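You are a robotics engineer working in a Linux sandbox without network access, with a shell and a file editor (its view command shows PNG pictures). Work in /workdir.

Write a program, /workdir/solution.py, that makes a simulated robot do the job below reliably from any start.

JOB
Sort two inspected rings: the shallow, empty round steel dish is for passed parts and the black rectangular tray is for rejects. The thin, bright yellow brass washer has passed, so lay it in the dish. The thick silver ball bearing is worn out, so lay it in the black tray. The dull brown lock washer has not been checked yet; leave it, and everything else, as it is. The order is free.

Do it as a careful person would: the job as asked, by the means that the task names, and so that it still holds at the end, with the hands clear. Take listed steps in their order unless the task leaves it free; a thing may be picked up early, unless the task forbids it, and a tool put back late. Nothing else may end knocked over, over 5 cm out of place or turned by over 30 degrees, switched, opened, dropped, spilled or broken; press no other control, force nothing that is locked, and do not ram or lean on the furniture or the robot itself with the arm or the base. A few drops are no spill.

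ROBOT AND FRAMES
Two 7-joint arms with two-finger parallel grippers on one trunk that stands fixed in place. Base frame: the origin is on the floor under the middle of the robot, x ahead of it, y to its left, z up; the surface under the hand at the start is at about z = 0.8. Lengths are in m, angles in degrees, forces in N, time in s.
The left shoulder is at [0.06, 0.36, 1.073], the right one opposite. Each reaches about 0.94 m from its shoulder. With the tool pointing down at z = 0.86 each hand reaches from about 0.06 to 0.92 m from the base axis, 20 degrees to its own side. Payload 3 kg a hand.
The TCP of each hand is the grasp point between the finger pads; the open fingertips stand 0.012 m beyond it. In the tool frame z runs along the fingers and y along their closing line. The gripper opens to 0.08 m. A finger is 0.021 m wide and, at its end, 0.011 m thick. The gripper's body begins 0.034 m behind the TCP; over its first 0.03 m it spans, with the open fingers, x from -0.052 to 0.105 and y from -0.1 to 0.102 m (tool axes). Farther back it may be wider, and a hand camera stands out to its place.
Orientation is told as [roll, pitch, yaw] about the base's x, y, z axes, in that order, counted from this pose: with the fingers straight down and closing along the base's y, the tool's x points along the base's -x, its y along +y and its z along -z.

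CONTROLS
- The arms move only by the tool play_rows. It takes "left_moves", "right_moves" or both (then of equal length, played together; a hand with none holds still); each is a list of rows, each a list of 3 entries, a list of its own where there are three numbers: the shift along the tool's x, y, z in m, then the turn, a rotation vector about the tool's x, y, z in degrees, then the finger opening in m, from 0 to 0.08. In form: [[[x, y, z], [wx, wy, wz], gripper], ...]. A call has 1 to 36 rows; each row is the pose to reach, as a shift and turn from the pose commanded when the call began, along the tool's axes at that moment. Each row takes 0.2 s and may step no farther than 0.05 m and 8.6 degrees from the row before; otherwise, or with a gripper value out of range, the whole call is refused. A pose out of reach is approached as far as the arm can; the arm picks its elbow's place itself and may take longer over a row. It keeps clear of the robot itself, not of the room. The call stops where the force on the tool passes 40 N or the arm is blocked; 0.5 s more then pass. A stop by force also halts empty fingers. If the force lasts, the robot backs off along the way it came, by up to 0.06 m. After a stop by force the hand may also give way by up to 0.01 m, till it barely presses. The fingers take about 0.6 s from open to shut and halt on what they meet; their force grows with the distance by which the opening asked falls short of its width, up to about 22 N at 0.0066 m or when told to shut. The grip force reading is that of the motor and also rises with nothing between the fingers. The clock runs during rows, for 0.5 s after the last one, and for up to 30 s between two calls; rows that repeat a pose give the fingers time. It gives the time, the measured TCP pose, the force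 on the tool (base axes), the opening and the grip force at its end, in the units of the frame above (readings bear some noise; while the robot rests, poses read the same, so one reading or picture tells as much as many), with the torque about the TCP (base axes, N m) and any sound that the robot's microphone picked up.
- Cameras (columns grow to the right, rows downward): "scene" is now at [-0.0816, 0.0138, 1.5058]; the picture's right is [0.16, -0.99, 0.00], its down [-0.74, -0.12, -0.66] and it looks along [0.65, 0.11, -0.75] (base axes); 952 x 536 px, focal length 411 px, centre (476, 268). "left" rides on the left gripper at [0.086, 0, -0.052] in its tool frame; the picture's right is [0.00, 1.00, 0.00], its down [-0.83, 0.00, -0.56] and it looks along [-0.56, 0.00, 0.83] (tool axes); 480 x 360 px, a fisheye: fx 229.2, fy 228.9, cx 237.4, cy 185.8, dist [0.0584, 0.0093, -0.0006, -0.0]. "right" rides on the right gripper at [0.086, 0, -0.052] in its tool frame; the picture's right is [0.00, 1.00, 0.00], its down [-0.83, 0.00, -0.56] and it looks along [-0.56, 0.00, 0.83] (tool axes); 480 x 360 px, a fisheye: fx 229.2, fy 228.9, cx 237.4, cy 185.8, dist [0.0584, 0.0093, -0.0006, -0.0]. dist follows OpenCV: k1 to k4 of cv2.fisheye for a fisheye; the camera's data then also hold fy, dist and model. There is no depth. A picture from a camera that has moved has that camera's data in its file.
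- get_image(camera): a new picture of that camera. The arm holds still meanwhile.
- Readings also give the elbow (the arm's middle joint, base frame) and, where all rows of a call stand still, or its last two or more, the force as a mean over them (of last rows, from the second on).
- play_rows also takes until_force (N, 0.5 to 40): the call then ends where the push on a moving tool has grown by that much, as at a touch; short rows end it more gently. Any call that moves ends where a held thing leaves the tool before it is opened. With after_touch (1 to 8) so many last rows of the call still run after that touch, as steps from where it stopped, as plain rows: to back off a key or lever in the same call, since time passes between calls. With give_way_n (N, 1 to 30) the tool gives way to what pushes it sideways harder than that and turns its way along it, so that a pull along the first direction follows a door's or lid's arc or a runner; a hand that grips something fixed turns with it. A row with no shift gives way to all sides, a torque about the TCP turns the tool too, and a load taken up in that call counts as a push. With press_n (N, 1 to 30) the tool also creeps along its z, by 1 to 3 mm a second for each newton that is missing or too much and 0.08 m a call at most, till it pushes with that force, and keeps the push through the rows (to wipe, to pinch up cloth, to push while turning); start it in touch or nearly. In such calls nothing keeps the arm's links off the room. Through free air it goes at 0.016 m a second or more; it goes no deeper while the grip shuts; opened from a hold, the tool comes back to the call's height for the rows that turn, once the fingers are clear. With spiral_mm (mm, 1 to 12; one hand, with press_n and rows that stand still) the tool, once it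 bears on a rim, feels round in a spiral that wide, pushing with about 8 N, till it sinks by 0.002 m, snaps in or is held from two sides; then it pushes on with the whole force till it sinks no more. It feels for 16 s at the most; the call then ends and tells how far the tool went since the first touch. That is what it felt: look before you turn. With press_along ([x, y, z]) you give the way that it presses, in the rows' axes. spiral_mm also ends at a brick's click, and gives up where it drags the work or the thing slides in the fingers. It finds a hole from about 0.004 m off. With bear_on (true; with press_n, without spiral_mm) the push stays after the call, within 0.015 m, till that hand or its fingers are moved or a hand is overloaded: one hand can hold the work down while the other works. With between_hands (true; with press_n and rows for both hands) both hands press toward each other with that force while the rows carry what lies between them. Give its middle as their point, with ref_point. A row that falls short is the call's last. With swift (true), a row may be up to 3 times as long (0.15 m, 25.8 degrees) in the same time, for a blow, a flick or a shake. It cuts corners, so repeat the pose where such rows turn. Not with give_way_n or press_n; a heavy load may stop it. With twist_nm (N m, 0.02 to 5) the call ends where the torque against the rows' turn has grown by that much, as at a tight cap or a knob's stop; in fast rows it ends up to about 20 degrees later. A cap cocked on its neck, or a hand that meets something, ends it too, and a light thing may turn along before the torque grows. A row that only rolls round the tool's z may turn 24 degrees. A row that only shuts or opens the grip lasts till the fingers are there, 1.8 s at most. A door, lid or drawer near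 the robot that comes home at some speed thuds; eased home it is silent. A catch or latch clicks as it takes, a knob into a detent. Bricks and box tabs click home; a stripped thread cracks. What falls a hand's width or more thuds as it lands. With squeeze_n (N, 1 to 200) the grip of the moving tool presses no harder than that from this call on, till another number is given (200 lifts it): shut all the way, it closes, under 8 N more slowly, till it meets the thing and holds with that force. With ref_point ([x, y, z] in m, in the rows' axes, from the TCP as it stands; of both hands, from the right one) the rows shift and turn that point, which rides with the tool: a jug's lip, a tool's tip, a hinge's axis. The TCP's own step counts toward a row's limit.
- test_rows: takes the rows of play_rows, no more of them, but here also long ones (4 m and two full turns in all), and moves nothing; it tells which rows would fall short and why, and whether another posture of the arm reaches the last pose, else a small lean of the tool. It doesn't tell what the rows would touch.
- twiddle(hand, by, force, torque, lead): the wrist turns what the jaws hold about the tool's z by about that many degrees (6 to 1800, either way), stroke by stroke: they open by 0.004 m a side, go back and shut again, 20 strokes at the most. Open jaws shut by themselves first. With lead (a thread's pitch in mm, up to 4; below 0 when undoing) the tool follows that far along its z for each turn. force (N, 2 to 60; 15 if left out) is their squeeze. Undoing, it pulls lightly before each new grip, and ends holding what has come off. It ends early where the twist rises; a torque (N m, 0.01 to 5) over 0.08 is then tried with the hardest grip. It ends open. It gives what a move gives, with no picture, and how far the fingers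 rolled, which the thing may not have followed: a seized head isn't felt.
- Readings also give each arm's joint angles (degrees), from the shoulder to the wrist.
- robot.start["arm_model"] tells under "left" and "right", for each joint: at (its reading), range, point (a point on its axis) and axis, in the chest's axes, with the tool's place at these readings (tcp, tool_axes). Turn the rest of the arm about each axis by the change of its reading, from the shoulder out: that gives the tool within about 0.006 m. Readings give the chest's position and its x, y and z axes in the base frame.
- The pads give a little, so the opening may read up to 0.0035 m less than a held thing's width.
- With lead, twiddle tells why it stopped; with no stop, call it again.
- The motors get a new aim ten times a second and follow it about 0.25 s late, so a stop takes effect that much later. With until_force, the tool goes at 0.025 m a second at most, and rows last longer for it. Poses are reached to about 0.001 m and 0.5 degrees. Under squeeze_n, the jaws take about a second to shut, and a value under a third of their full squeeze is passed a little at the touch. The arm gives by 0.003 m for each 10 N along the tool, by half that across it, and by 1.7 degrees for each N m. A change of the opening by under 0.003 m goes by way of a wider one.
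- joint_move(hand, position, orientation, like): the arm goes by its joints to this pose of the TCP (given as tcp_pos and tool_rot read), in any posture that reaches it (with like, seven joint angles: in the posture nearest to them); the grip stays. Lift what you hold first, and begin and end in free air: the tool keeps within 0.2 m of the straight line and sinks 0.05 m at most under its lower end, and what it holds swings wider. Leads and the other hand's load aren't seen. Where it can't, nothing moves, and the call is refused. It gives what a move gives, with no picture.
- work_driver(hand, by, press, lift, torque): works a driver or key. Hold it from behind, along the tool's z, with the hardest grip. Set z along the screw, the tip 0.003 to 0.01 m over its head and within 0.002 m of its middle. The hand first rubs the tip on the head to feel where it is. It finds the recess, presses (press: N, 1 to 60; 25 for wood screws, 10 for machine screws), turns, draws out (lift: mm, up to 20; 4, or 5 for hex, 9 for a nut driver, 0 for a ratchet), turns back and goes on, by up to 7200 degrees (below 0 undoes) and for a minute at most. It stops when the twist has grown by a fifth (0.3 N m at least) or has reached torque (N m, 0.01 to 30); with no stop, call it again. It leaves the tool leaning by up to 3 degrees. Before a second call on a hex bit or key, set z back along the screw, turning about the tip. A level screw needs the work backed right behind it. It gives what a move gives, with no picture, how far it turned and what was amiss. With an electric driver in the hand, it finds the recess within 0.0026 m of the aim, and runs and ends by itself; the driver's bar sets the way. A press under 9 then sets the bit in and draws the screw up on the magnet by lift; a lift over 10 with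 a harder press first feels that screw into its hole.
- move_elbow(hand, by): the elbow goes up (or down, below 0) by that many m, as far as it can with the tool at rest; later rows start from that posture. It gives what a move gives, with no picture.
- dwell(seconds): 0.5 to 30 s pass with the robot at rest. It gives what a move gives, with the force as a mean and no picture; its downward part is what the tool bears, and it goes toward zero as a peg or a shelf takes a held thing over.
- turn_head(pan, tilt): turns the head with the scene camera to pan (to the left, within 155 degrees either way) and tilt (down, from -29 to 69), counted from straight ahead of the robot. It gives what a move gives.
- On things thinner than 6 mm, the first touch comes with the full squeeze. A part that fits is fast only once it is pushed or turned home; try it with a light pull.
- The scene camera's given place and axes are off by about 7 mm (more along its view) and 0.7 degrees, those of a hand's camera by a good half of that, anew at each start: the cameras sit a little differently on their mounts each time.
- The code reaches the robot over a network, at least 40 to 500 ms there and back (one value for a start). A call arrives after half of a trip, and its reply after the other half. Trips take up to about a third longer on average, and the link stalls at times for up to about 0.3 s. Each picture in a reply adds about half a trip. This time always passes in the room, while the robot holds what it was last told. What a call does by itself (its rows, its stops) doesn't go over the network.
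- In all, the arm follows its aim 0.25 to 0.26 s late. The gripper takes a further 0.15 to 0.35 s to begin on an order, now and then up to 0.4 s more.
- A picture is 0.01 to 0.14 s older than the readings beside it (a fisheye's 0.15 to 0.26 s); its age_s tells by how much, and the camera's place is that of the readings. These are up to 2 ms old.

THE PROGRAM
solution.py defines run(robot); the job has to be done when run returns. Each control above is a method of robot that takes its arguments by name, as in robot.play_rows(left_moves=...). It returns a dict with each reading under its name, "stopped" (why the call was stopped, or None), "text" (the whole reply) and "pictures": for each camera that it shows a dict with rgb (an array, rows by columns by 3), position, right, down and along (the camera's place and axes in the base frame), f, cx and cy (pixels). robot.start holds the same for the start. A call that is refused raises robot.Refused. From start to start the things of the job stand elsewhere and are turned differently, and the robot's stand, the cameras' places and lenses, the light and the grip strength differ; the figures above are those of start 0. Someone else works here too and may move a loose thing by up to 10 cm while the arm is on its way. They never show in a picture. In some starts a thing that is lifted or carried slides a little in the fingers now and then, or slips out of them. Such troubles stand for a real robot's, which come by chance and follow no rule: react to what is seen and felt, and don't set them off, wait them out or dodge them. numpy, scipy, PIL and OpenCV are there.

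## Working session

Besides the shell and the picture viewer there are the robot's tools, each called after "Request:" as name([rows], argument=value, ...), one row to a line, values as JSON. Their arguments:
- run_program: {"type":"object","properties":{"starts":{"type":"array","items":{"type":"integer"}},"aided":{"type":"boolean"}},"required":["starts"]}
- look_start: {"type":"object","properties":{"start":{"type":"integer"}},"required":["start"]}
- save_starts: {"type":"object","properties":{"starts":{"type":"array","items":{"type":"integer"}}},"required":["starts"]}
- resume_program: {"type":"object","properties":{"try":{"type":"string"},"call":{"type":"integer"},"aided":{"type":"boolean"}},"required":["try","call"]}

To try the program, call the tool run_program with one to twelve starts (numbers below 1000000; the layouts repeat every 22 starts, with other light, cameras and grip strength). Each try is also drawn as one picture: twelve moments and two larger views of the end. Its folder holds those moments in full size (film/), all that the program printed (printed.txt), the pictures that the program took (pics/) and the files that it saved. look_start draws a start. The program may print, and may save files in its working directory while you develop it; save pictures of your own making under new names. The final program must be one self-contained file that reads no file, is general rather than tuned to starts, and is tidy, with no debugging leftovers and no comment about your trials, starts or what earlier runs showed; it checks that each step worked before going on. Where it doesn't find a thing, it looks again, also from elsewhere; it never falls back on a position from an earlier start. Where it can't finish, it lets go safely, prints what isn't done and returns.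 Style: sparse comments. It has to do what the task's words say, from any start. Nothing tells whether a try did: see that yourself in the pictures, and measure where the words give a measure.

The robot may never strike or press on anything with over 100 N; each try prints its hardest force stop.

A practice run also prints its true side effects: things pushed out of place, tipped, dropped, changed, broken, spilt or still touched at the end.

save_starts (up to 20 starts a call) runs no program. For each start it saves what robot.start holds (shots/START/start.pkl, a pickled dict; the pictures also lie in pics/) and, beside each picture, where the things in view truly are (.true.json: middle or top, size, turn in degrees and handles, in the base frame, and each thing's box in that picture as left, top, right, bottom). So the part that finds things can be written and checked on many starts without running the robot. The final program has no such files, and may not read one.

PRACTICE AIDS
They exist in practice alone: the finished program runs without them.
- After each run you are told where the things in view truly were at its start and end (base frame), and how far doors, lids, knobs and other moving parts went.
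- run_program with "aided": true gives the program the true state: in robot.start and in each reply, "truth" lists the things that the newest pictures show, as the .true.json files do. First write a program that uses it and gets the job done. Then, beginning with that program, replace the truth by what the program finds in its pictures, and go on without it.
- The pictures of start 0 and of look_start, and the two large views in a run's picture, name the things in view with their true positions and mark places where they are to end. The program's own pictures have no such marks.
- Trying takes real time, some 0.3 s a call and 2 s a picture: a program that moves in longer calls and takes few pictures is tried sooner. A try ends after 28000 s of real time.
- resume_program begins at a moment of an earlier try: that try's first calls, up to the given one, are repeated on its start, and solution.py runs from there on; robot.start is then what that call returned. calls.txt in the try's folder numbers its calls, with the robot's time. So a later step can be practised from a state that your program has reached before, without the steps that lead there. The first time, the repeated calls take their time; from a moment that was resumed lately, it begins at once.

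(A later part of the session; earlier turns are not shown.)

Request:
run_program(starts=[57,58,59], aided=true)

```text
start 57: the program ran to its end; ended at 201 s after 83 calls; force stops 0; side effects: none; picture: runs/007_start57/film.png
truly, at the start (base frame, m): brass washer middle [0.606, -0.114, 0.801], turned 101.0 degrees; soak dish top [0.787, -0.169, 0.804], turned 140.0 degrees; worn ball bearing middle [0.546, -0.071, 0.804], turned 150.0 degrees; drain tray top [0.696, 0.199, 0.804], turned -88.0 degrees; drain tray middle [0.696, 0.199, 0.825], turned -88.0 degrees; long flange bolt middle [0.667, 0.136, 0.808], turned -8.0 degrees; front sprocket middle [0.743, 0.157, 0.807], turned -86.0 degrees; long flange bolt middle [0.586, 0.144, 0.808], turned 7.0 degrees; long flange bolt middle [0.749, 0.211, 0.808], turned 42.0 degrees; long flange bolt middle [0.646, 0.266, 0.808], turned -64.0 degrees; rusty nut middle [0.827, 0.153, 0.81], turned -86.0 degrees; cardboard scrap middle [0.718, -0.385, 0.802]; lock washer middle [0.75, 0.0, 0.801], turned -90.0 degrees; worn ball bearing inner race middle [0.546, -0.071, 0.804], turned to 0.0 degrees (shut 0.0, open 360.0); foil seal middle [0.822, 0.41, 0.801]; clean steel dish middle [0.787, -0.169, 0.818], turned 140.0 degrees
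truly, at the end (base frame, m): brass washer middle [0.784, -0.172, 0.805], turned 29.0 degrees; soak dish top [0.788, -0.17, 0.804], turned 140.0 degrees; worn ball bearing middle [0.609, 0.209, 0.808], turned -168.0 degrees; drain tray top [0.696, 0.199, 0.804], turned -88.0 degrees; shop rag middle [0.508, 0.558, 0.801]; bronze bush middle [0.54, 0.8, 0.837], slid to 0.0 (shut 0.0, open 0.012); sprocket hub middle [0.54, 0.8, 0.82], turned -90.0 degrees
truly, parts that move: worn ball bearing inner race turns from 0 (shut) to 360 (open) degrees: 0 at the start, 0 to 0 on the way, 0 at the end; left carton flap turns from 0 (shut) to 190 (open) degrees: -0 at the start, -0 to -0 on the way, -0 at the end; bronze bush slides from 0 (shut) to 12 (open) mm: 0 at the start, 0 to 0 on the way, 0 at the end
Trying again: the ball bearing slipped out of the fingers.
Done: the brass washer lies in the steel dish and the ball bearing in the black tray.

start 58: the program ran to its end; ended at 181 s after 69 calls; force stops 0; side effects: none; picture: runs/007_start58/film.png
truly, at the start (base frame, m): brass washer middle [0.55, -0.248, 0.801], turned 42.0 degrees; soak dish top [0.7, -0.161, 0.804], turned -176.0 degrees; worn ball bearing middle [0.404, 0.007, 0.804], turned 92.0 degrees; drain tray top [0.74, 0.167, 0.804], turned -90.0 degrees; long flange bolt middle [0.628, 0.116, 0.808], turned 6.0 degrees; long flange bolt middle [0.691, 0.236, 0.808], turned -66.0 degrees; drain tray middle [0.74, 0.167, 0.825], turned -90.0 degrees; long flange bolt middle [0.709, 0.106, 0.808], turned -9.0 degrees; long flange bolt middle [0.793, 0.178, 0.808], turned 41.0 degrees; front sprocket middle [0.785, 0.124, 0.807], turned -88.0 degrees; clean steel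 dish middle [0.7, -0.161, 0.818], turned -176.0 degrees; cardboard scrap middle [0.718, -0.435, 0.802]; worn ball bearing inner race middle [0.404, 0.007, 0.804], turned to 0.0 degrees (shut 0.0, open 360.0); foil seal middle [0.822, 0.359, 0.801]; shop rag middle [0.508, 0.508, 0.801]; rusty nut middle [0.869, 0.118, 0.81], turned -88.0 degrees
truly, at the end (base frame, m): brass washer middle [0.701, -0.162, 0.805], turned -13.0 degrees; soak dish top [0.701, -0.161, 0.804], turned -176.0 degrees; worn ball bearing middle [0.637, 0.172, 0.808], turned 13.0 degrees; drain tray top [0.74, 0.167, 0.804], turned -90.0 degrees; shop rag middle [0.508, 0.508, 0.801]; bronze bush middle [0.54, 0.75, 0.837], slid to 0.0 (shut 0.0, open 0.012); sprocket hub middle [0.54, 0.75, 0.82], turned -90.0 degrees
truly, parts that move: worn ball bearing inner race turns from 0 (shut) to 360 (open) degrees: 0 at the start, 0 to 0 on the way, 0 at the end; bronze bush slides from 0 (shut) to 12 (open) mm: 0 at the start, 0 to 0 on the way, 0 at the end; left carton flap turns from 0 (shut) to 190 (open) degrees: -0 at the start, -0 to -0 on the way, -0 at the end
Done: the brass washer lies in the steel dish and the ball bearing in the black tray.

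start 59: the program ran to its end; ended at 202 s after 78 calls; force stops 0; side effects: none; picture: runs/007_start59/film.png
truly, at the start (base frame, m): brass washer middle [0.673, -0.062, 0.801], turned 56.0 degrees; soak dish top [0.852, -0.143, 0.804], turned 153.0 degrees; worn ball bearing middle [0.557, -0.071, 0.804], turned 108.0 degrees; drain tray top [0.74, 0.217, 0.804], turned -90.0 degrees; long flange bolt middle [0.691, 0.286, 0.808], turned -66.0 degrees; drain tray middle [0.74, 0.217, 0.825], turned -90.0 degrees; long flange bolt middle [0.628, 0.166, 0.808], turned 6.0 degrees; long flange bolt middle [0.709, 0.156, 0.808], turned -9.0 degrees; long flange bolt middle [0.793, 0.228, 0.808], turned 41.0 degrees; front sprocket middle [0.785, 0.174, 0.807], turned -88.0 degrees; foil seal middle [0.822, 0.409, 0.801]; worn ball bearing inner race middle [0.557, -0.071, 0.804], turned to 0.0 degrees (shut 0.0, open 360.0); rusty nut middle [0.869, 0.168, 0.81], turned -88.0 degrees; hose clip piece middle [0.878, 0.422, 0.801], turned -100.0 degrees; cardboard scrap middle [0.718, -0.385, 0.802]; shop rag middle [0.508, 0.558, 0.801]
truly, at the end (base frame, m): brass washer middle [0.851, -0.141, 0.805], turned -26.0 degrees; soak dish top [0.851, -0.141, 0.804], turned 153.0 degrees; worn ball bearing middle [0.7, 0.21, 0.808], turned 90.0 degrees; drain tray top [0.74, 0.218, 0.804], turned -90.0 degrees; shop rag middle [0.508, 0.558, 0.801]; bronze bush middle [0.54, 0.8, 0.837], slid to 0.0 (shut 0.0, open 0.012); sprocket hub middle [0.54, 0.8, 0.82], turned -90.0 degrees
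truly, parts that move: worn ball bearing inner race turns from 0 (shut) to 360 (open) degrees: 0 at the start, 0 to 0 on the way, -0 at the end; left carton flap turns from 0 (shut) to 190 (open) degrees: -0 at the start, -0 to -0 on the way, -0 at the end; bronze bush slides from 0 (shut) to 12 (open) mm: 0 at the start, 0 to 0 on the way, 0 at the end
Trying again: the brass washer is no longer seen under the hand.
Done: the brass washer lies in the steel dish and the ball bearing in the black tray.
```

```bash
cd /workdir; ls; ls runs; wc -l dev/main.py dev/spy.py; cat dev/main.py | sed -n 1,520p
```

```text
dev
pics
runs
shots
solution.py
start0
003_start1
004_start1
005_start0
005_start3
005_start5
005_start7
006_start45
006_start46
006_start47
006_start48
006_start50
006_start52
006_start53
006_start54
006_start55
006_start56
007_start57
007_start58
007_start59
 1005 dev/main.py
   57 dev/spy.py
 1062 total
"""Lays the brass washer in the steel dish and the ball bearing in the black tray.

A pose is [x, y, z, yaw, lean_x, lean_y]: the lean tells, in degrees, where the fingers point off the vertical.
"""
from collections import namedtuple
from itertools import product

import cv2
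import numpy as np
from scipy import ndimage
from scipy.spatial import cKDTree
from scipy.spatial.transform import Rotation

TABLE = 0.8
FLOOR = TABLE + 0.004
BENCH = (0.14, 1.04, -0.62, 0.62)
DISH_RIM, DISH_RADIUS, DISH_FLOOR_RADIUS = TABLE + 0.036, 0.075, 0.068
TRAY_RIM, TRAY_HALF, TRAY_LIP, TRAY_CORNER = TABLE + 0.05, np.array([0.183, 0.134]), 0.013, 0.035
BASIN_RIM, BASIN_RADIUS = TABLE + 0.09, 0.121
CARTON_TOP = TABLE + 0.22

CLOSE, CARRY, HOVER, HIGH = TABLE + 0.042, TABLE + 0.09, TABLE + 0.12, TABLE + 0.29
TIP, PAD = 0.012, 0.0105
STRETCH = (0.25, 0.703)
DOWN = np.diag([-1.0, 1.0, -1.0])
HAND_BOXES = np.array([
    [[-0.026, -0.103, -0.15], [0.026, 0.103, -0.034]],
    [[0.0, -0.02, -0.1], [0.108, 0.02, -0.045]],
    [[-0.055, -0.02, -0.1], [0.0, 0.02, -0.045]],
    [[-0.05, -0.05, -0.3], [0.05, 0.05, -0.1]],
])

# Stops of the left hand as (x, y, yaw); the right hand mirrors them.
SURVEYS = (
    ((0.6, 0.17, 0), (0.34, 0.17, 0)),
    ((0.7, 0.2, 0), (0.5, 0.2, -30), (0.42, 0.4, 0)),
    ((0.62, 0.42, 0), (0.52, 0.15, 0), (0.36, 0.25, -35)),
)
PARK = (0.3, 0.6, 30)
ATTEMPTS = 14

Sighting = namedtuple("Sighting", "place level view mount")


class Setback(Exception):
    """A step did not work out."""


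def unit(degrees):
    a = np.radians(degrees)
    return np.stack([np.cos(a), np.sin(a)], -1)


def distance(a, b):
    return np.linalg.norm(np.asarray(a)[..., :2] - np.asarray(b)[..., :2], axis=-1)


def raised(xy, z):
    xy = np.asarray(xy, float)[..., :2]
    return np.concatenate([xy, np.full(xy.shape[:-1] + (1,), z)], -1)


def around(xy, half):
    return xy[0] - half, xy[0] + half, xy[1] - half, xy[1] + half


def widened(area, margin):
    return area[0] - margin, area[1] + margin, area[2] - margin, area[3] + margin


def grid(area, step):
    x, y = np.arange(area[0], area[1], step), np.arange(area[2], area[3], step)
    return np.stack(np.meshgrid(x, y, indexing="ij"), -1)


def blur(image, sigma):
    return cv2.GaussianBlur(image, (0, 0), sigma)


def log_grey(rgb):
    return np.log(np.maximum(rgb.mean(-1), 0) + 15)


# ---------------------------------------------------------------- pictures


class View:
    """A picture that can be sampled at places of the base frame."""

    def __init__(self, picture, arm=None):
        self.camera, self.arm = picture, arm
        self.axes = np.array([picture["right"], picture["down"], picture["along"]], float)
        self.rgb = np.asarray(picture["rgb"], np.float32)
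        self.usable = np.ones(self.rgb.shape[:2], np.uint8)
        if arm is not None:
            self.pose = arm.pose.copy()
            self.hide_gripper(arm.width)

    @property
    def origin(self):
        given = np.array(self.camera["position"], float)
        return given if self.arm is None else given + self.arm.mount @ self.axes

    def hide_gripper(self, width):
        rows, cols = np.indices(self.usable.shape)
        self.usable[np.hypot(cols - self.camera["cx"], rows - self.camera["cy"]) > 1.12 * self.camera["f"]] = 0
        finger = [(-0.003, 0.015), (0.014, 0.015), (0.031, -0.024), (0.031, -0.034), (0.008, -0.034), (-0.003, -0.01)]
        shapes = [[(x, side * (width / 2 + y), z) for x in (-0.013, 0.013) for y, z in finger] for side in (-1, 1)]
        shapes += [[(0.025, y + dy, z) for dy in (0, 0.02) for z in (-0.029, -0.07)] for y in np.arange(-0.11, 0.1, 0.02)]
        for shape in shapes:
            corners = np.stack(self.project(self.pose[:3] + np.array(shape) @ tool_axes(self.pose).T), -1)
            cv2.fillConvexPoly(self.usable, cv2.convexHull(corners.astype(np.int32)), 0)

    def project(self, points):
        c = self.camera
        x, y, z = np.moveaxis((points - self.origin) @ self.axes.T, -1, 0)
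        if c.get("dist") is None:
            scale = 1 / np.maximum(z, 1e-3)
        else:
            r = np.hypot(x, y) + 1e-9
            angle = np.arctan2(r, z)
            scale = angle * np.polyval([*c["dist"][::-1], 1], angle ** 2) / r
        u, v = c["cx"] + c["f"] * x * scale, c["cy"] + c.get("fy", c["f"]) * y * scale
        return u.astype(np.float32), v.astype(np.float32)

    def sample(self, places, z, image=None):
        """Picture values at a 2-d array of places on the level z, and which of them are in sight."""
        u, v = self.project(raised(places, z))
        values = cv2.remap(self.rgb if image is None else image, u, v, cv2.INTER_CUBIC, borderMode=cv2.BORDER_REPLICATE)
        return values, cv2.remap(self.usable, u, v, cv2.INTER_NEAREST) > 0

    def pixel(self, places):
        """How large a pixel is on the bench."""
        ray = raised(places, TABLE) - self.origin
        length = np.linalg.norm(ray, axis=-1)
        return length / self.camera["f"] * np.sqrt(length / np.abs(ray[..., 2]))

    def slopes(self, places, z):
        rgb, seen = self.sample(places, z)
        gx, gy = np.gradient(blur(log_grey(rgb), 0.7))
        return gx + 1j * gy, ndimage.binary_erosion(seen, np.ones((3, 3)), border_value=1)


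# ---------------------------------------------------------------- rings

RADII = np.arange(0, 0.02, 0.0005)
SPOKES = unit(np.arange(0, 360, 15))


def band(radius, inner, outer, soft):
    return (np.tanh((radius - inner) / soft) - np.tanh((radius - outer) / soft)) / 2


def kernel_radii(size):
    return np.hypot(*(np.indices((2 * size + 1,) * 2) - size)) * 0.001


def ring_contrast(image, ring, outside):
    a, b = (band(kernel_radii(18), *limits, 0.0007) for limits in (ring, outside))
    return cv2.filter2D(image, -1, (a / a.sum() - b / b.sum()).astype(np.float32))


def likeness(spokes, model, noise):
    """Mean correlation of the spokes' profiles with a model profile."""
    model = model - model.mean()
    p = spokes - spokes.mean(-1, keepdims=True)
    return ((p * model).mean(-1) / model.std() / np.sqrt((p * p).mean(-1) + noise ** 2)).mean(-1)


class Ring:
    """Finds a ring of known size: a filter proposes places, and spokes round each of them rate it."""

    def rate_at(self, view, image, places, z, scale):
        points = places[:, None, None] + SPOKES[:, None] * RADII[:, None] * scale
        values, seen = view.sample(points.reshape(-1, len(RADII), 2), z, image)
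        values, seen = values.reshape(points.shape[:3]), seen.reshape(points.shape[:3])
        in_sight = seen[..., RADII <= self.radius].all(-1).mean(-1) > 0.7
        return self.rate(values, max(view.pixel(places[0]) * 0.8, 0.0008)) * in_sight

    def find(self, view, area, level=TABLE, count=5):
        """The best (score, place) pairs in the area."""
        z, image = level + self.thickness, self.channel(view.rgb)
        places = grid(widened(area, 0.018), 0.001)
        flat, seen = view.sample(places, z, image)
        inner = np.s_[18:-18, 18:-18]
        proposal, places = (self.propose(flat) * seen)[inner], places[inner]
        peaks = (proposal == ndimage.maximum_filter(proposal, 11)) & (proposal > 0)
        steps = grid((-2, 3, -2, 3), 1).reshape(-1, 2)
        slack = min(0.004 / (view.origin[2] - z), 0.05)
        found = []
        for place in places[peaks][np.argsort(-proposal[peaks])[:3 * count]]:
            for step, scales in ((0.001, [1]), (0.0004, [1 - slack, 1, 1 + slack] if slack > 0.02 else [1])):
                near = place + steps * step
                scores = np.max([self.rate_at(view, image, near, z, s) for s in scales], 0)
                place = near[scores.argmax()]
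            found.append((scores.max(), place))
        return sorted(found, key=lambda f: -f[0])[:count]


class BrassWasher(Ring):
    name, radius, thickness, sure = "brass washer", 0.0095, 0.002, 0.42

    def channel(self, rgb):
        r, g, b = np.moveaxis(rgb, -1, 0)
        return np.minimum(2 * g - r - b, r - b) / (np.maximum(r, g) * 0.5 + 70)

    def propose(self, image):
        return ring_contrast(image, (0.005, 0.0095), (0.012, 0.017))

    def rate(self, yellow, soft):
        ring = yellow[..., (RADII > 0.0055) & (RADII < 0.009)].mean(-1)
        outside = yellow[..., (RADII > 0.012) & (RADII < 0.016)].mean(-1)
        contrast = np.clip(np.percentile(ring - outside, 25, axis=-1), 0, None)
        return likeness(yellow, band(RADII, 0.005, 0.0095, soft), 0.015) * np.tanh(contrast / 0.15)


class Bearing(Ring):
    name, radius, thickness, sure = "ball bearing", 0.016, 0.009, 0.45

    def channel(self, rgb):
        return log_grey(rgb)

    def profile(self, r, soft):
        return band(r, 0.0075, 0.016, soft) + band(r, 0.0075, 0.0098, soft) + band(r, 0.014, 0.016, soft)

    def propose(self, image):
        r = kernel_radii(16)
        weight = (r < 0.0155) / (r + 0.003)
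        weight /= weight.sum()
        model = self.profile(r, 0.0012)
        model -= (model * weight).sum()
        mean, square, match = (cv2.filter2D(a, -1, k.astype(np.float32))
                               for a, k in ((image, weight), (image * image, weight), (image, model * weight)))
        return match / np.sqrt(np.maximum(square - mean * mean, 0) + 0.08 ** 2)

    def rate(self, grey, soft):
        model = self.profile(RADII, soft)
        parts = ((RADII >= a) & (RADII < b) for a, b in ((0, 0.0155), (0.008, 0.0156), (0.0115, 0.0195)))
        hole, seal, edge = (likeness(grey[..., part], model[part], 0.04) for part in parts)
        return np.clip(hole, 0, None) * (seal + np.maximum(edge, 0.5 * seal)) / 2


class LockWasher(Ring):
    name, radius, thickness, sure = "lock washer", 0.011, 0.002, 0.72

    def channel(self, rgb):
        r, _, b = np.moveaxis(rgb, -1, 0)
        return (r - b) / (r * 0.5 + 70)

    def propose(self, image):
        return ring_contrast(image, (0.007, 0.011), (0.013, 0.017))

    def rate(self, brown, soft):
        return likeness(brown, band(RADII, 0.0075, 0.011, soft), 0.015)


WASHER, BEARING, LOCK_WASHER = BrassWasher(), Bearing(), LockWasher()


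# ---------------------------------------------------------------- vessels and obstacles


def edge_field(views, places, z):
    """Edge directions on the level z as doubled angles, averaged over the views that see each place."""
    total = count = 0
    for view in views:
        slope, seen = view.slopes(places, z)
        total = total + slope ** 2 / (np.abs(slope) ** 2 + 0.04 ** 2) * seen
        count = count + seen
    field = total / np.maximum(count, 1)
    return blur(field.real.astype(np.float32), 0.8), blur(field.imag.astype(np.float32), 0.8)


def outline_score(field, points, normals, step):
    """For each place, how well the edges follow an outline centred there."""
    cells = np.round(points / step).astype(int)
    size = np.abs(cells).max()
    score = 0
    for image, weight in zip(field, unit(2 * normals).T):
        kernel = np.zeros((2 * size + 1,) * 2, np.float32)
        np.add.at(kernel, tuple((cells + size).T), weight / len(points))
        score = score + cv2.filter2D(image, -1, kernel, borderType=cv2.BORDER_CONSTANT)
    return score


def best_place(score, places, pad):
    score, places = score[pad:-pad, pad:-pad], places[pad:-pad, pad:-pad]
    best = np.unravel_index(score.argmax(), score.shape)
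    return score[best], places[best]


def circle(radius, step=2.0):
    angles = np.arange(0, 360, step)
    return unit(angles) * radius, angles


def find_round(views, area, circles):
    """Best (score, middle) for a vessel made of level circles (radius, z, weight)."""
    step = 0.002
    pad = int(circles[0][0] / step) + 2
    places = grid(widened(area, pad * step), step)
    score = sum(w * outline_score(edge_field(views, places, z), *circle(r), step) for r, z, w in circles)
    return best_place(score, places, pad)


def walls(points, z, margin):
    """Obstacle points as rows of x, y, z and the clearance that they ask for."""
    return raised(points, z) @ np.eye(3, 4) + [0, 0, 0, margin]


class Dish:
    name, sure = "steel dish", 0.22

    def __init__(self, middle):
        self.middle = middle

    @classmethod
    def find(cls, views, area, like=None):
        score, middle = find_round(views, area, [(DISH_RADIUS, DISH_RIM - 0.001, 0.7), (DISH_FLOOR_RADIUS, FLOOR, 0.3)])
        return score, cls(middle)

    def depth(self, places):
        """How far inside the rim the places lie."""
        return DISH_RADIUS - distance(places, self.middle)

    def obstacles(self):
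        profile = ((DISH_RADIUS, DISH_RIM), (DISH_RADIUS - 0.002, TABLE + 0.024), (DISH_FLOOR_RADIUS + 0.002, TABLE + 0.01))
        return np.vstack([walls(self.middle + circle(r, 5)[0], z, 0.006) for r, z in profile])

    def spots(self, arm):
        nearer = -unit(arm.bearing_to(self.middle))
        return [(900 * shift, self.middle + nearer * shift) for shift in (0, 0.012, 0.024, 0.034)]


class Tray:
    name, sure = "black tray", 0.3

    def __init__(self, middle, yaw, contents=np.zeros((0, 2))):
        self.middle, self.yaw, self.contents = middle, yaw, contents
        self.axes = unit(np.array([yaw, yaw + 90]))

    @staticmethod
    def outline(yaw, inset):
        along = np.linspace(-1, 1, 50)
        points, normals = [], []
        for normal, (across, length) in zip(yaw + np.arange(0, 360, 90), (TRAY_HALF, TRAY_HALF[::-1]) * 2):
            out, side, arc = unit(normal), unit(normal + 90), normal + np.arange(0, 90, 10)
            points += [out * (across - inset) + side * (length - TRAY_CORNER) * along[:, None],
                       out * (across - TRAY_CORNER) + side * (length - TRAY_CORNER) + unit(arc) * (TRAY_CORNER - inset)]
            normals += [np.full(len(along), normal), arc]
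        return np.vstack(points), np.concatenate(normals)

    @classmethod
    def find(cls, views, area, like=None):
        step, pad = 0.003, 75
        places = grid(widened(area, pad * step), step)
        field = edge_field(views, places, TRAY_RIM - 0.002)

        def fit(yaw):
            score = sum(outline_score(field, *cls.outline(yaw, inset), step) for inset in (0, TRAY_LIP)) / 2
            return *best_place(score, places, pad), yaw

        turn = 90 if like is None else 4 if area[1] - area[0] < 0.1 else 32
        coarse = max(map(fit, (0 if like is None else like.yaw) + np.arange(-turn, turn + 1, 4)), key=lambda f: f[0])
        score, middle, yaw = max(map(fit, coarse[2] + np.arange(-2, 3)), key=lambda f: f[0])
        return score, cls(middle, yaw) if like is None else cls(middle, yaw, like.contents)

    def depth(self, places):
        return (TRAY_HALF - np.abs((np.asarray(places)[..., :2] - self.middle) @ self.axes.T)).min(-1) - 0.01

    def obstacles(self):
        profile = ((0, TRAY_RIM), (0.007, TRAY_RIM), (0.014, TRAY_RIM), (0.015, TABLE + 0.03), (0.019, TABLE + 0.01))
        return np.vstack([walls(self.middle + self.outline(self.yaw, inset)[0], z, 0.008) for inset, z in profile])

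    def note_contents(self, views):
        points = find_clutter(views, around(self.middle, 0.22), FLOOR + 0.004)
        self.contents = (points[self.depth(points) > 0.02] - self.middle) @ self.axes.T

    def clutter(self):
        return self.middle + self.contents @ self.axes

    def spots(self, arm):
        places = self.middle + grid((-0.105, 0.106, -0.06, 0.061), 0.015).reshape(-1, 2) @ self.axes
        costs = 1500 * np.clip(0.045 - room_at(places, self.clutter()), 0, None) + 150 * distance(places, self.middle)
        return list(zip(costs, places))


def room_at(places, points):
    return cKDTree(points).query(places)[0] if len(points) else np.ones(len(places))


def find_clutter(views, area, z):
    """Places with edges in every near view of them; glints move with the view and drop out."""
    places = grid(area, 0.002)
    weakest = np.full(places.shape[:2], np.inf)
    for view in views:
        slope, seen = view.slopes(places, z)
        seen &= view.pixel(places) < 0.0028
        weakest[seen] = np.minimum(weakest, ndimage.maximum_filter(np.abs(slope), 5))[seen]
    return places[ndimage.binary_erosion((weakest > 0.06) & np.isfinite(weakest), np.ones((3, 3)))]


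def find_carton(views):
    """Obstacle points round the space that stands on the bench and looks like cardboard from all views."""
    places = grid((0.3, 1.2, -0.8, 0.8), 0.01)
    masks = []
    for view in views:
        r, g, b = np.moveaxis(blur(view.rgb, 1), -1, 0)
        orange = ((r - b > 0.4 * r + 5) & (g - b > 0.15 * r) & (r - g > 0.08 * r)).astype(np.uint8)
        masks.append(cv2.morphologyEx(orange, cv2.MORPH_CLOSE, np.ones((9, 9), np.uint8)).astype(np.float32))
    levels = []
    for z in TABLE + np.arange(0.015, 0.12, 0.02):
        samples = [view.sample(places, z, mask) for view, mask in zip(views, masks)]
        hits = sum((value > 0.5) & seen for value, seen in samples)
        misses = sum((value <= 0.5) & seen for value, seen in samples)
        levels.append((hits >= 2) & (hits >= 3 * misses))
    footprint = ndimage.binary_opening(np.mean(levels, 0) > 0.8, np.ones((3, 3)))
    footprint = ndimage.binary_closing(footprint, np.ones((5, 5)))
    sides = places[footprint & ~ndimage.binary_erosion(footprint)]
    top = walls(places[::2, ::2][footprint[::2, ::2]], CARTON_TOP, 0.02)
    return np.vstack([top] + [walls(sides, z, 0.02) for z in np.linspace(TABLE + 0.03, CARTON_TOP, 7)])


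def find_basin(views):
    score, middle = find_round(views, (0.5, 1.25, -0.6, 0.6), [(BASIN_RADIUS - lip, BASIN_RIM, 0.5) for lip in (0, 0.01)])
    if score < 0.28:
        return np.zeros((0, 4))
    profile = ((BASIN_RADIUS, BASIN_RIM), (BASIN_RADIUS - 0.01, TABLE + 0.05), (BASIN_RADIUS - 0.04, BASIN_RIM + 0.025))
    return np.vstack([walls(middle + circle(r, 6)[0], z, 0.015) for r, z in profile])


# ---------------------------------------------------------------- arms


def lean_of(pose):
    return Rotation.from_rotvec([pose[5], -pose[4], 0], degrees=True).as_matrix()


def tool_axes(pose):
    c, s = unit(pose[3])
    return lean_of(pose) @ np.array([[c, -s, 0], [s, c, 0], [0, 0, 1]]) @ DOWN


def at_height(pose, z):
    return np.r_[pose[:2], z, pose[3:]]


def touching(spot, level, yaw, lean, pinch=0.0):
    """The pose whose fingertips touch the level, with their point at tool x = pinch over the spot."""
    pose = np.r_[0, 0, 0, yaw, lean]
    axes = tool_axes(pose)
    pose[:2] = spot - (axes @ [pinch, 0, TIP])[:2]
    pose[2] = level - TIP * axes[2, 2] + PAD * abs(axes[2, 0]) + 0.025 * abs(axes[2, 1])
    return pose


def finger_boxes(opening):
    half = opening / 2
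    boxes = [([-PAD, half, -0.01], [PAD, half + 0.011, TIP]), ([-PAD, half, -0.034], [PAD, half + 0.027, -0.008])]
    return np.array([np.sort(np.array(box) * [1, side, 1], 0) for box in boxes for side in (-1, 1)])


def box_distance(points, low, high):
    """Signed distance of points from a box."""
    over = np.maximum(low - points, points - high)
    return np.linalg.norm(np.maximum(over, 0), axis=-1) + np.minimum(over.max(-1), 0)


class Arm:
    def __init__(self, name, start):
        self.name, self.side = name, 1 if name == "left" else -1
        shoulder = np.array(start["arm_model"][name]["point"][0])
        self.shoulder = np.array(start["chest position"]) + shoulder @ np.array(start["chest axes"])
        self.mount = np.zeros(3)
        self.pose = np.zeros(6)
        self.held = None
        self.read(start)
        self.opening = min(self.width, 0.08)

    def read(self, reply, yaw_near=None):
        axes = Rotation.from_euler("xyz", reply[self.name + "_tool_rot"], degrees=True).as_matrix() @ DOWN
        off = np.linalg.norm(axes[:2, 2])
        lean = axes[:2, 2] / max(off, 1e-9) * np.degrees(np.arctan2(off, -axes[2, 2]))
        pose = np.r_[reply[self.name + "_tcp_pos"], 0, lean]
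        twist = lean_of(pose).T @ axes @ DOWN
        near = self.pose[3] if yaw_near is None else yaw_near
        pose[3] = near + (np.degrees(np.arctan2(twist[1, 0], twist[0, 0])) - near + 180) % 360 - 180
        self.pose, self.width = pose, reply[self.name + "_width"]

    def stop(self, x, y, yaw):
        return np.array([x, self.side * y, HIGH, self.side * yaw, 0, 0])

    def bearing_to(self, place):
        dx, dy = place[:2] - self.shoulder[:2]
        return np.degrees(np.arctan2(dy, dx))

    def headings(self, place):
        """(cost, yaw) for the yaws that the wrist allows at a place."""
        return [(0.12 * abs(turn - 15), self.bearing_to(place) - self.side * turn) for turn in range(-90, 181, 15)]

    def wrist(self, pose, axes):
        back = pose[:3] - 0.207 * axes[:, 2]
        out = back - self.shoulder
        out -= axes[:, 2] * (out @ axes[:, 2])
        return back - 0.088 * out / np.linalg.norm(out)

    def intrusion(self, pose, opening, obstacles, slack=0.0):
        """How far the hand and wrist cut into the obstacles' margins; infinite where the pose is out of reach."""
        axes = tool_axes(pose)
        wrist = self.wrist(pose, axes)
        if not STRETCH[0] - slack < np.linalg.norm(wrist - self.shoulder) < STRETCH[1] + slack:
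            return np.inf
        lowest = pose[2] + (HAND_BOXES * axes[2]).min(1).sum(1).min()
        if lowest < TABLE + 0.015:
            return np.inf
        near = obstacles[distance(obstacles, pose) < 0.33]
        if not len(near):
            return 0.0
        local = (near[:, :3] - pose[:3]) @ axes
        boxes = np.concatenate([HAND_BOXES, finger_boxes(opening)])
```

```bash
cd /workdir; sed -n 520,1010p dev/main.py
```

```text
        boxes = np.concatenate([HAND_BOXES, finger_boxes(opening)])
        gaps = [box_distance(local, *box) for box in boxes]
        back = np.r_[-unit(self.bearing_to(wrist)), 0.25]
        gaps += [np.linalg.norm(near[:, :3] - wrist - along * back, axis=1) - 0.08 for along in (0, 0.08)]
        return max(0.0, (near[:, 3] - np.min(gaps, 0)).max())

    def calibrate(self, sightings, ring):
        """Corrects the camera's place on the hand so that all sightings of a resting ring agree; gives its place."""
        rows, values = [np.c_[np.zeros((3, 2)), 0.15 * np.eye(3)]], [np.zeros(3)]
        for place, level, view, mount in sightings:
            ray = raised(place, level + ring.thickness) - view.origin
            effect = view.axes.T[:2] - np.outer(ray[:2] / ray[2], view.axes.T[2])
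            rows.append(np.c_[np.eye(2), -effect])
            values.append(place + effect @ (self.mount - mount))
        solution = np.linalg.lstsq(np.vstack(rows), np.concatenate(values), rcond=None)[0]
        self.mount = self.mount + solution[2:]
        return solution[:2]


def row_fractions(count):
    """Progress along a move, row by row, with a soft start and a soft stop."""
    speed = np.r_[0.3, 0.7, np.ones(count - 1), 0.7, 0.35, 0.1]
    return np.r_[np.cumsum(speed) / speed.sum(), 1]


# ---------------------------------------------------------------- the job


class Job:
    def __init__(self, robot):
        self.robot = robot
        self.arms = [Arm(name, robot.start) for name in ("left", "right")]
        self.vessels = {WASHER: None, BEARING: None}
        self.furniture = np.zeros((0, 4))
        self.views = []
        self.surveys = 0
        self.places = {}
        self.failed = []
        self.active = None

    # ---- moving

    def play(self, paths, **options):
        moves = {}
        for arm, poses in paths.items():
            axes = tool_axes(arm.pose)
            moves[arm.name + "_moves"] = [
                [(axes.T @ (pose[:3] - arm.pose[:3])).tolist(),
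                 Rotation.from_matrix(axes.T @ tool_axes(pose)).as_rotvec(degrees=True).tolist(), float(arm.opening)]
                for pose in poses]
        try:
            reply = self.robot.play_rows(**moves, **options)
        except self.robot.Refused as refusal:
            raise Setback(f"a move was refused: {refusal}")
        for arm in self.arms:
            arm.read(reply, (arm.pose[3] + paths[arm][-1][3]) / 2 if arm in paths else None)
        for arm in self.arms:
            if arm.held and arm.width < 1.2 * arm.held.radius:
                ring, arm.held = arm.held, None
                self.places[ring] = arm.pose[:2]
                raise Setback(f"the {ring.name} slipped out of the fingers")
        return reply["stopped"] or ""

    def move(self, goals, step=0.035):
        """Moves the arms in straight lines."""
        stalls = 0
        while stalls < 2:
            ways = {arm: goal - arm.pose for arm, goal in goals.items()}
            count = max(max(np.linalg.norm(w[:3]) / step, (abs(w[3]) + np.linalg.norm(w[4:])) / 7) for w in ways.values())
            share = min(1.0, 22 / max(count, 1))
            fractions = share * row_fractions(max(1, int(np.ceil(count * share))))
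            aims = {arm: arm.pose + np.outer(fractions, way) for arm, way in ways.items()}
            stopped = self.play(aims)
            if "force" in stopped or "blocked" in stopped:
                raise Setback("the arm met something on its way")
            errors = np.abs([aims[arm][-1] - arm.pose for arm in goals])
            if errors[:, :3].max() > 0.006 or errors[:, 3:].max() > 3:
                stalls += 1
            elif share == 1:
                return
        raise Setback("the arm fell short of a pose")

    def lower(self, arm, z, step, force):
        """Goes straight down to z, and tells whether it touched something on the way."""
        while arm.pose[2] > z + 0.001:
            heights = np.maximum(arm.pose[2] - step * np.arange(1, 37), z)
            heights = heights[:np.argmin(heights) + 1]
            if self.play({arm: [at_height(arm.pose, h) for h in heights]}, until_force=force):
                return True
            if arm.pose[2] > heights[-1] + 0.004:
                raise Setback("the arm fell short of a pose")
            if heights[-1] <= z:
                break
        return False

    def set_fingers(self, arm, opening):
        arm.opening = opening
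        self.play({arm: [arm.pose] * 4})

    def rise(self, arm, z):
        if arm.pose[2] < z - 0.005:
            self.move({arm: at_height(arm.pose, z)}, 0.02)

    def obstacles(self):
        return np.vstack([self.furniture] + [v.obstacles() for v in self.vessels.values() if v])

    def travel(self, arm, goal):
        """Goes to a pose above the rims by the first route that is clear."""
        self.rise(arm, CARRY if goal[2] < HOVER or arm.held else HOVER)
        start, obstacles = arm.pose, self.obstacles()
        way = goal - start
        aside = np.r_[-way[1], way[0], 0, 0, 0, 0] / max(distance(start, goal), 1e-6)

        def above(pose):
            reach = distance(pose, arm.shoulder)
            return np.r_[pose[:2] - unit(arm.bearing_to(pose)) * max(reach - 0.72, 0), HIGH, pose[3:]]

        routes = [[goal]] + [[start + way / 2 + aside * shift, goal] for shift in (0.07, -0.07, 0.15, -0.15)]
        routes += [[above(start), goal], [above(goal), goal], [above(start), above(goal), goal]]

        def intrusion(route):
            poses = [a + (b - a) * f for a, b in zip([start] + route, route) for f in np.linspace(0.1, 1, 10)]
            return round(max(arm.intrusion(pose, arm.width, obstacles, 0.01) for pose in poses), 3)

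        route = next((r for r in routes if intrusion(r) == 0), None) or min(routes[::-1], key=intrusion)
        for pose in route:
            self.move({arm: pose}, 0.022 if arm.held else 0.035)

    def use(self, arm):
        """Makes room for this arm by parking the other; parks both if there is none."""
        if self.active not in (None, arm):
            self.travel(self.active, self.active.stop(*PARK))
        self.active = arm

    def choose(self, arm, options, opening, small=(), clutter=(), limit=0.012):
        """The cheapest (cost, pose) among the options, counting tight clearances and earlier failures."""
        obstacles = np.vstack([self.obstacles(), *small])
        best = (np.inf, None)
        for cost, pose in sorted(options, key=lambda option: option[0]):
            if cost >= best[0]:
                break
            cost += 60 * sum(a is arm and np.linalg.norm(p[:3] - pose[:3]) < 0.03 and abs(p[3] - pose[3]) < 25
                             for a, p in self.failed)
            if len(clutter):
                local = (clutter - pose[:2]) @ unit(pose[3] + np.array([0, 90])).T
                half = np.array([PAD, opening / 2 + 0.011])
                cost += 3000 * np.clip(0.008 - box_distance(local, -half, half).min(), 0, 0.014)
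            if cost < best[0]:
                intrusion = arm.intrusion(pose, opening, obstacles)
                if intrusion <= limit and cost + 25000 * intrusion < best[0]:
                    best = (cost + 25000 * intrusion, pose)
        return best

    # ---- looking

    def look(self, arm):
        return View(self.robot.get_image(camera=arm.name)["pictures"][arm.name], arm)

    def survey(self):
        """Looks the bench over with all cameras, each time from other places."""
        self.use(None)
        self.move({arm: at_height(arm.pose, max(arm.pose[2], HIGH)) for arm in self.arms})
        views = []
        for arm in self.arms:
            arm.opening = 0.08
        for stop in SURVEYS[self.surveys % len(SURVEYS)]:
            self.move({arm: arm.stop(*stop) for arm in self.arms})
            views += [self.look(arm) for arm in self.arms]
        self.move({arm: arm.stop(*PARK) for arm in self.arms})
        self.surveys += 1
        self.robot.turn_head(pan=0, tilt=45)
        self.views = views + [View(self.robot.get_image(camera="scene")["pictures"]["scene"])]
        self.furniture = np.vstack([find_carton(self.views), find_basin(views)])
        for ring, kind in ((WASHER, Dish), (BEARING, Tray)):
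            score, vessel = kind.find(views, BENCH)
            if score > kind.sure:
                self.vessels[ring] = vessel
                if kind is Tray:
                    vessel.note_contents(views)

    def level(self, place):
        return FLOOR if any(v and v.depth(place) > 0 for v in self.vessels.values()) else TABLE

    def leads(self, ring):
        """Places where the last survey suggests the ring, the likeliest first."""
        leads = []
        for view in self.views:
            for score, place in ring.find(view, BENCH):
                weight = max(score - 0.2, 0) * (1 if view.arm else 0.5)
                same = [lead for lead in leads if distance(lead[1], place) < (0.015 if view.arm else 0.035)]
                if same:
                    max(same, key=lambda lead: lead[0])[0] += weight
                elif weight > 0:
                    leads.append([weight, place])
        tray = self.vessels[BEARING]
        for lead in leads:
            if ring is BEARING and tray.depth(lead[1]) > 0:
                lead[0] *= 0.1  # from afar, other parts in the tray look like a bearing
        return [place for _, place in sorted(leads, key=lambda lead: -lead[0])]

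    def sight(self, ring, view, place, half=0.15, sure=None):
        """The ring in a close view, within half of the place, or None."""
        found = [f for f in ring.find(view, around(place, half), self.level(place), 3) if view.pixel(f[1]) < 0.002]
        if not found or found[0][0] < (sure or ring.sure):
            return None
        level = self.level(found[0][1])
        again = ring.find(view, around(found[0][1], 0.012), level, 1) if level != self.level(place) else found
        return Sighting((again or found)[0][1], level, view, view.arm.mount)

    def viewpoint(self, arm, place, unlike=()):
        """Cheapest (cost, pose) to look down on a place, turned well away from the given views."""
        out, options = unit(arm.bearing_to(place)), []
        for (cost, yaw), tilt, back in product(arm.headings(place), (0, 12, 24), (0, 0.04, 0.08, 0.12, -0.06)):
            if all(view.arm is not arm or abs(view.pose[3] - yaw) > 50 for view in unlike):
                options.append((cost + tilt + 600 * abs(back), np.r_[place - out * back, HOVER, yaw, out * tilt]))
        return self.choose(arm, options, 0.08, limit=0.003)

    def inspect(self, ring, arm, place, tries=3, unlike=()):
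        """Looks closely for the ring round a place, from several sides if need be, since glare can hide it."""
        views = list(unlike)
        for _ in range(tries):
            pose = self.viewpoint(arm, place, views)[1]
            if pose is None:
                break
            self.use(arm)
            arm.opening = 0.08
            self.travel(arm, pose)
            views.append(self.look(arm))
            sighting = self.sight(ring, views[-1], place)
            if sighting:
                self.places[ring] = sighting.place
                return sighting
        return None

    def locate(self, ring):
        """A close sighting of the ring: where it was last, else where a survey suggests it."""
        if ring in self.places:
            sighting = self.inspect(ring, self.arm_for(ring, self.places[ring]), self.places[ring])
            if sighting:
                return sighting
            del self.places[ring]
            self.survey()
        visited = []
        for turn in range(len(SURVEYS)):
            if turn:
                self.survey()
            for place in [p for p in self.leads(ring) if all(distance(p, v) > 0.05 for v in visited)][:3]:
                visited.append(place)
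                sighting = self.inspect(ring, self.arm_for(ring, place), place, 2)
                if sighting:
                    return sighting
        return None

    def recheck(self, ring, views):
        """Refits the ring's vessel in close views, and tells whether it has been moved."""
        old = self.vessels[ring]
        here, refined = old.find(views, around(old.middle, 0.012), old)
        there, moved = old.find(views, around(old.middle, 0.13), old)
        if there > max(1.5 * here, 0.6 * old.sure):
            self.vessels[ring] = moved
            return True
        if here > old.sure:
            self.vessels[ring] = refined
        return False

    # ---- planning

    def grasp(self, ring, arm, place, small=(), clutter=()):
        """Cheapest (cost, pose) to pinch the ring; it leans or grips off centre only for reach or room."""
        level, options = self.level(place), []
        tilts = (0, 5, -5, 10, -10, 15, -15) if ring is WASHER else (0, 8, -8, 16, -16, 24, -24)
        for (cost, yaw), tilt in product(arm.headings(place), tilts):
            if tilt:
                # A leaning finger touches down with one corner, so the ring has to be near that corner.
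                from_corner = np.clip(0.25 * ring.thickness / np.sin(np.radians(abs(tilt))), 0.003, PAD)
                pinches = [(abs(tilt) * (8 if ring is WASHER else 3), np.sign(tilt) * (PAD - from_corner))]
            else:
                pinches = [(1e6 * x * x, x) for x in (0, 0.003, -0.003, 0.006, -0.006, 0.008, -0.008)]
            options += [(cost + extra, touching(place, level, yaw, tilt * unit(yaw), x)) for extra, x in pinches]
        return self.choose(arm, options, 2 * ring.radius + 0.016, small, clutter)

    def release(self, ring, arm, spots, level, yaw_now, clutter=()):
        """Cheapest (cost, pose) to lay the ring on one of the (cost, place) spots."""
        options = []
        spots = sorted(spots, key=lambda spot: spot[0] + 500 * max(distance(spot[1], arm.shoulder) - 0.78, 0))[:24]
        for extra, spot in spots:
            out = unit(arm.bearing_to(spot))
            tilts = (0, 5, 10, 15, 20, 25, 30, 35) if distance(spot, arm.shoulder) > 0.78 else (0,)
            options += [(extra + cost + 0.08 * abs(yaw - yaw_now) + tilt, touching(spot, level, yaw, tilt * out))
                        for (cost, yaw), tilt in product(arm.headings(spot), tilts)]
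        return self.choose(arm, options, 2 * ring.radius + 0.01, clutter=clutter, limit=0.005)

    def delivery(self, ring, arm, yaw_now, clutter=()):
        return self.release(ring, arm, self.vessels[ring].spots(arm), FLOOR, yaw_now, clutter)

    def handover(self, ring, arm):
        """A pose that lays the ring on free bench where the other arm can take it on."""
        places = grid((0.45, 0.62, -0.2, 0.2), 0.02).reshape(-1, 2)
        taken = np.vstack([self.obstacles()[:, :2], *(p for r, p in self.places.items() if r is not ring)])
        clutter = find_clutter(self.views[:-1], (0.4, 0.68, -0.26, 0.26), TABLE)
        costs = 800 * np.clip(0.12 - room_at(places, taken), 0, None) + 800 * np.clip(0.05 - room_at(places, clutter), 0, None)
        spots = [(cost + 100 * abs(place[1]), place) for cost, place in zip(costs, places) if self.level(place) == TABLE]
        return self.release(ring, arm, spots, TABLE, arm.pose[3], clutter)[1]

    def arm_for(self, ring, place):
        """The arm that takes the ring from this place to its vessel most easily, else one that reaches or sees it."""
        def cost(arm):
            staying = 15 * (arm is not self.active)
            if self.vessels[ring].depth(place) > 0:
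                return self.viewpoint(arm, place)[0] + 3 * staying
            taking, pose = self.grasp(ring, arm, place)
            if pose is None:
                return 2000 + self.viewpoint(arm, place)[0]
            return taking + min(self.delivery(ring, arm, pose[3])[0], 300) + staying
        return min(self.arms, key=cost)

    # ---- handling

    def neighbours(self, ring, place, views):
        """The other rings near a place as obstacles, and whatever else lies there as clutter."""
        small = []
        for other, view in product({WASHER, BEARING, LOCK_WASHER} - {ring}, views):
            for score, spot in other.find(view, around(place, 0.07), self.level(place), 2):
                if score > other.sure and distance(spot, place) > 0.8 * (ring.radius + other.radius):
                    small.append(walls(spot + circle(other.radius, 20)[0], self.level(place) + other.thickness, 0.006))
        clutter = find_clutter(views, around(place, 0.06), self.level(place))
        return small, clutter[distance(clutter, place) > ring.radius + ring.thickness + 0.004]

    def take(self, ring, first, doubted):
        """Pinches the sighted ring and lifts it."""
        arm = first.view.arm
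        second = self.inspect(ring, arm, first.place, 2, [first.view])
        if second and distance(second.place, first.place) > 0.018:
            raise Setback(f"the {ring.name} has been moved")
        sightings = [s for s in (first, second) if s]
        views = [s.view for s in sightings]
        place = arm.calibrate(sightings, ring)
        for owner, vessel in self.vessels.items():
            if vessel.depth(place) > -0.13:
                self.recheck(owner, views)
        pose = self.grasp(ring, arm, place, *self.neighbours(ring, place, views))[1]
        if pose is None:
            self.failed.append((arm, first.view.pose))
            raise Setback(f"there is no room to grip the {ring.name}")

        arm.opening = 2 * ring.radius + 0.016
        self.travel(arm, at_height(pose, CARRY))
        if self.lower(arm, max(CLOSE, pose[2] + 0.028), 0.004, 6):
            self.failed.append((arm, pose))
            raise Setback("something is in the hand's way")
        view = self.look(arm)
        last = self.sight(ring, view, place, 0.012, 0.7 * ring.sure)
        if last:
            corrected = arm.calibrate(sightings + [last], ring)
            pose[:2] += corrected - place
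        elif not any(distance(place, p) < 0.006 for p in doubted):
            doubted.append(place)
            elsewhere = self.sight(ring, view, place)
            self.places[ring] = elsewhere.place if elsewhere else place
            raise Setback(f"the {ring.name} is no longer seen under the hand")

        self.failed.append((arm, pose))
        self.move({arm: at_height(pose, arm.pose[2])})
        if self.lower(arm, pose[2] + 0.014, 0.003, 5):
            raise Setback("something is in the hand's way")
        self.move({arm: at_height(pose, pose[2] + 0.012)})
        if not self.lower(arm, pose[2] - 0.008, 0.0008, 3) or arm.pose[2] > pose[2] + 0.005:
            raise Setback("the fingertips did not come down beside the ring")
        self.set_fingers(arm, 0)
        if not -0.005 < arm.width - 2 * ring.radius < 0.0008:
            self.set_fingers(arm, min(max(arm.width, 2 * ring.radius) + 0.012, 0.08))
            raise Setback(f"the fingers did not close on the {ring.name}")
        self.failed.pop()
        arm.held = ring
        self.rise(arm, CARRY)
        return pose

    def lay(self, arm, pose):
        """Lowers the held ring till it touches, and lets go."""
        ring = arm.held
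        self.travel(arm, at_height(pose, CARRY))
        touched = self.lower(arm, pose[2] + 0.012, 0.003, 5) or self.lower(arm, pose[2] - 0.008, 0.0008, 3)
        if not touched or arm.pose[2] > pose[2] + ring.radius + 0.002:
            raise Setback(f"the {ring.name} did not come to rest where it should")
        arm.held = None
        self.places[ring] = arm.pose[:2]
        self.set_fingers(arm, 2 * ring.radius + 0.01)
        self.rise(arm, HOVER)

    def deliver(self, ring, arm):
        """Carries the held ring over its vessel, looks at that once more, and lays the ring in."""
        clutter = ()
        pose = self.delivery(ring, arm, arm.pose[3])[1]
        if pose is None:
            pose = self.handover(ring, arm)
        else:
            for _ in range(3):
                self.travel(arm, at_height(pose, CARRY))
                view = self.look(arm)
                moved = self.recheck(ring, [view])
                if ring is BEARING:
                    clutter = np.vstack([self.vessels[ring].clutter(), find_clutter([view], around(pose, 0.12), FLOOR + 0.004)])
                pose = self.delivery(ring, arm, arm.pose[3], clutter)[1]
                if pose is None or not moved:
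                    break
        if pose is None:
            raise Setback(f"there is no room to lay down the {ring.name}")
        try:
            self.lay(arm, pose)
        except Setback:
            if arm.held:
                self.failed.append((arm, pose))
            raise

    def at_home(self, ring, sighting):
        if self.vessels[ring].depth(sighting.place) > -0.13:
            self.recheck(ring, [sighting.view])
        return self.vessels[ring].depth(sighting.place) > ring.radius / 2

    def sort(self, ring):
        """Works on one ring until it is seen lying in its vessel."""
        doubted, origin = [], None
        for _ in range(ATTEMPTS):
            try:
                if not (self.active and self.active.held):
                    sighting = self.locate(ring)
                    if sighting is None:
                        return False
                    if self.at_home(ring, sighting):
                        return True
                    if self.arm_for(ring, sighting.place) is not self.active:
                        continue
                    origin = self.take(ring, sighting, doubted)
                self.deliver(ring, self.active)
            except Setback as setback:
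                print(f"Trying again: {setback}.")
        if self.active and self.active.held:
            self.put_back(self.active, origin)
        return False

    def put_back(self, arm, pose):
        try:
            self.lay(arm, pose)
        except Setback:
            if arm.held:
                self.lower(arm, TABLE, 0.002, 3)
                arm.held = None
                self.set_fingers(arm, min(arm.width + 0.012, 0.08))

    def still_home(self, ring):
        place = self.places[ring]
        scores = [f[0] for view in self.views[:-1] for f in ring.find(view, around(place, 0.012), FLOOR, 1)]
        return self.vessels[ring].depth(place) > 0 and max(scores, default=0) > ring.sure

    def work(self, left):
        """Sorts both rings, and keeps the list of those that are left up to date."""
        for _ in SURVEYS:
            self.survey()
            if all(self.vessels.values()):
                break
        else:
            raise Setback("the dish or the tray was not found")
        for _ in range(2):
            left[:] = [ring for ring in left if not self.sort(ring)]
        self.survey()
        for ring in (WASHER, BEARING):
            if ring not in left and not self.still_home(ring):
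                left.append(ring)
                if self.sort(ring):
                    left.remove(ring)


def run(robot):
    job, left = Job(robot), [WASHER, BEARING]
    try:
        job.work(left)
    except Setback as setback:
        print(f"Stopped: {setback}.")
    try:
        job.use(None)
    except Setback as setback:
        print(f"Could not park the arm: {setback}.")
    for ring in left:
        print(f"Not done: the {ring.name} is not in the {(Dish if ring is WASHER else Tray).name}.")
    if not left:
        print("Done: the brass washer lies in the steel dish and the ball bearing in the black tray.")
```

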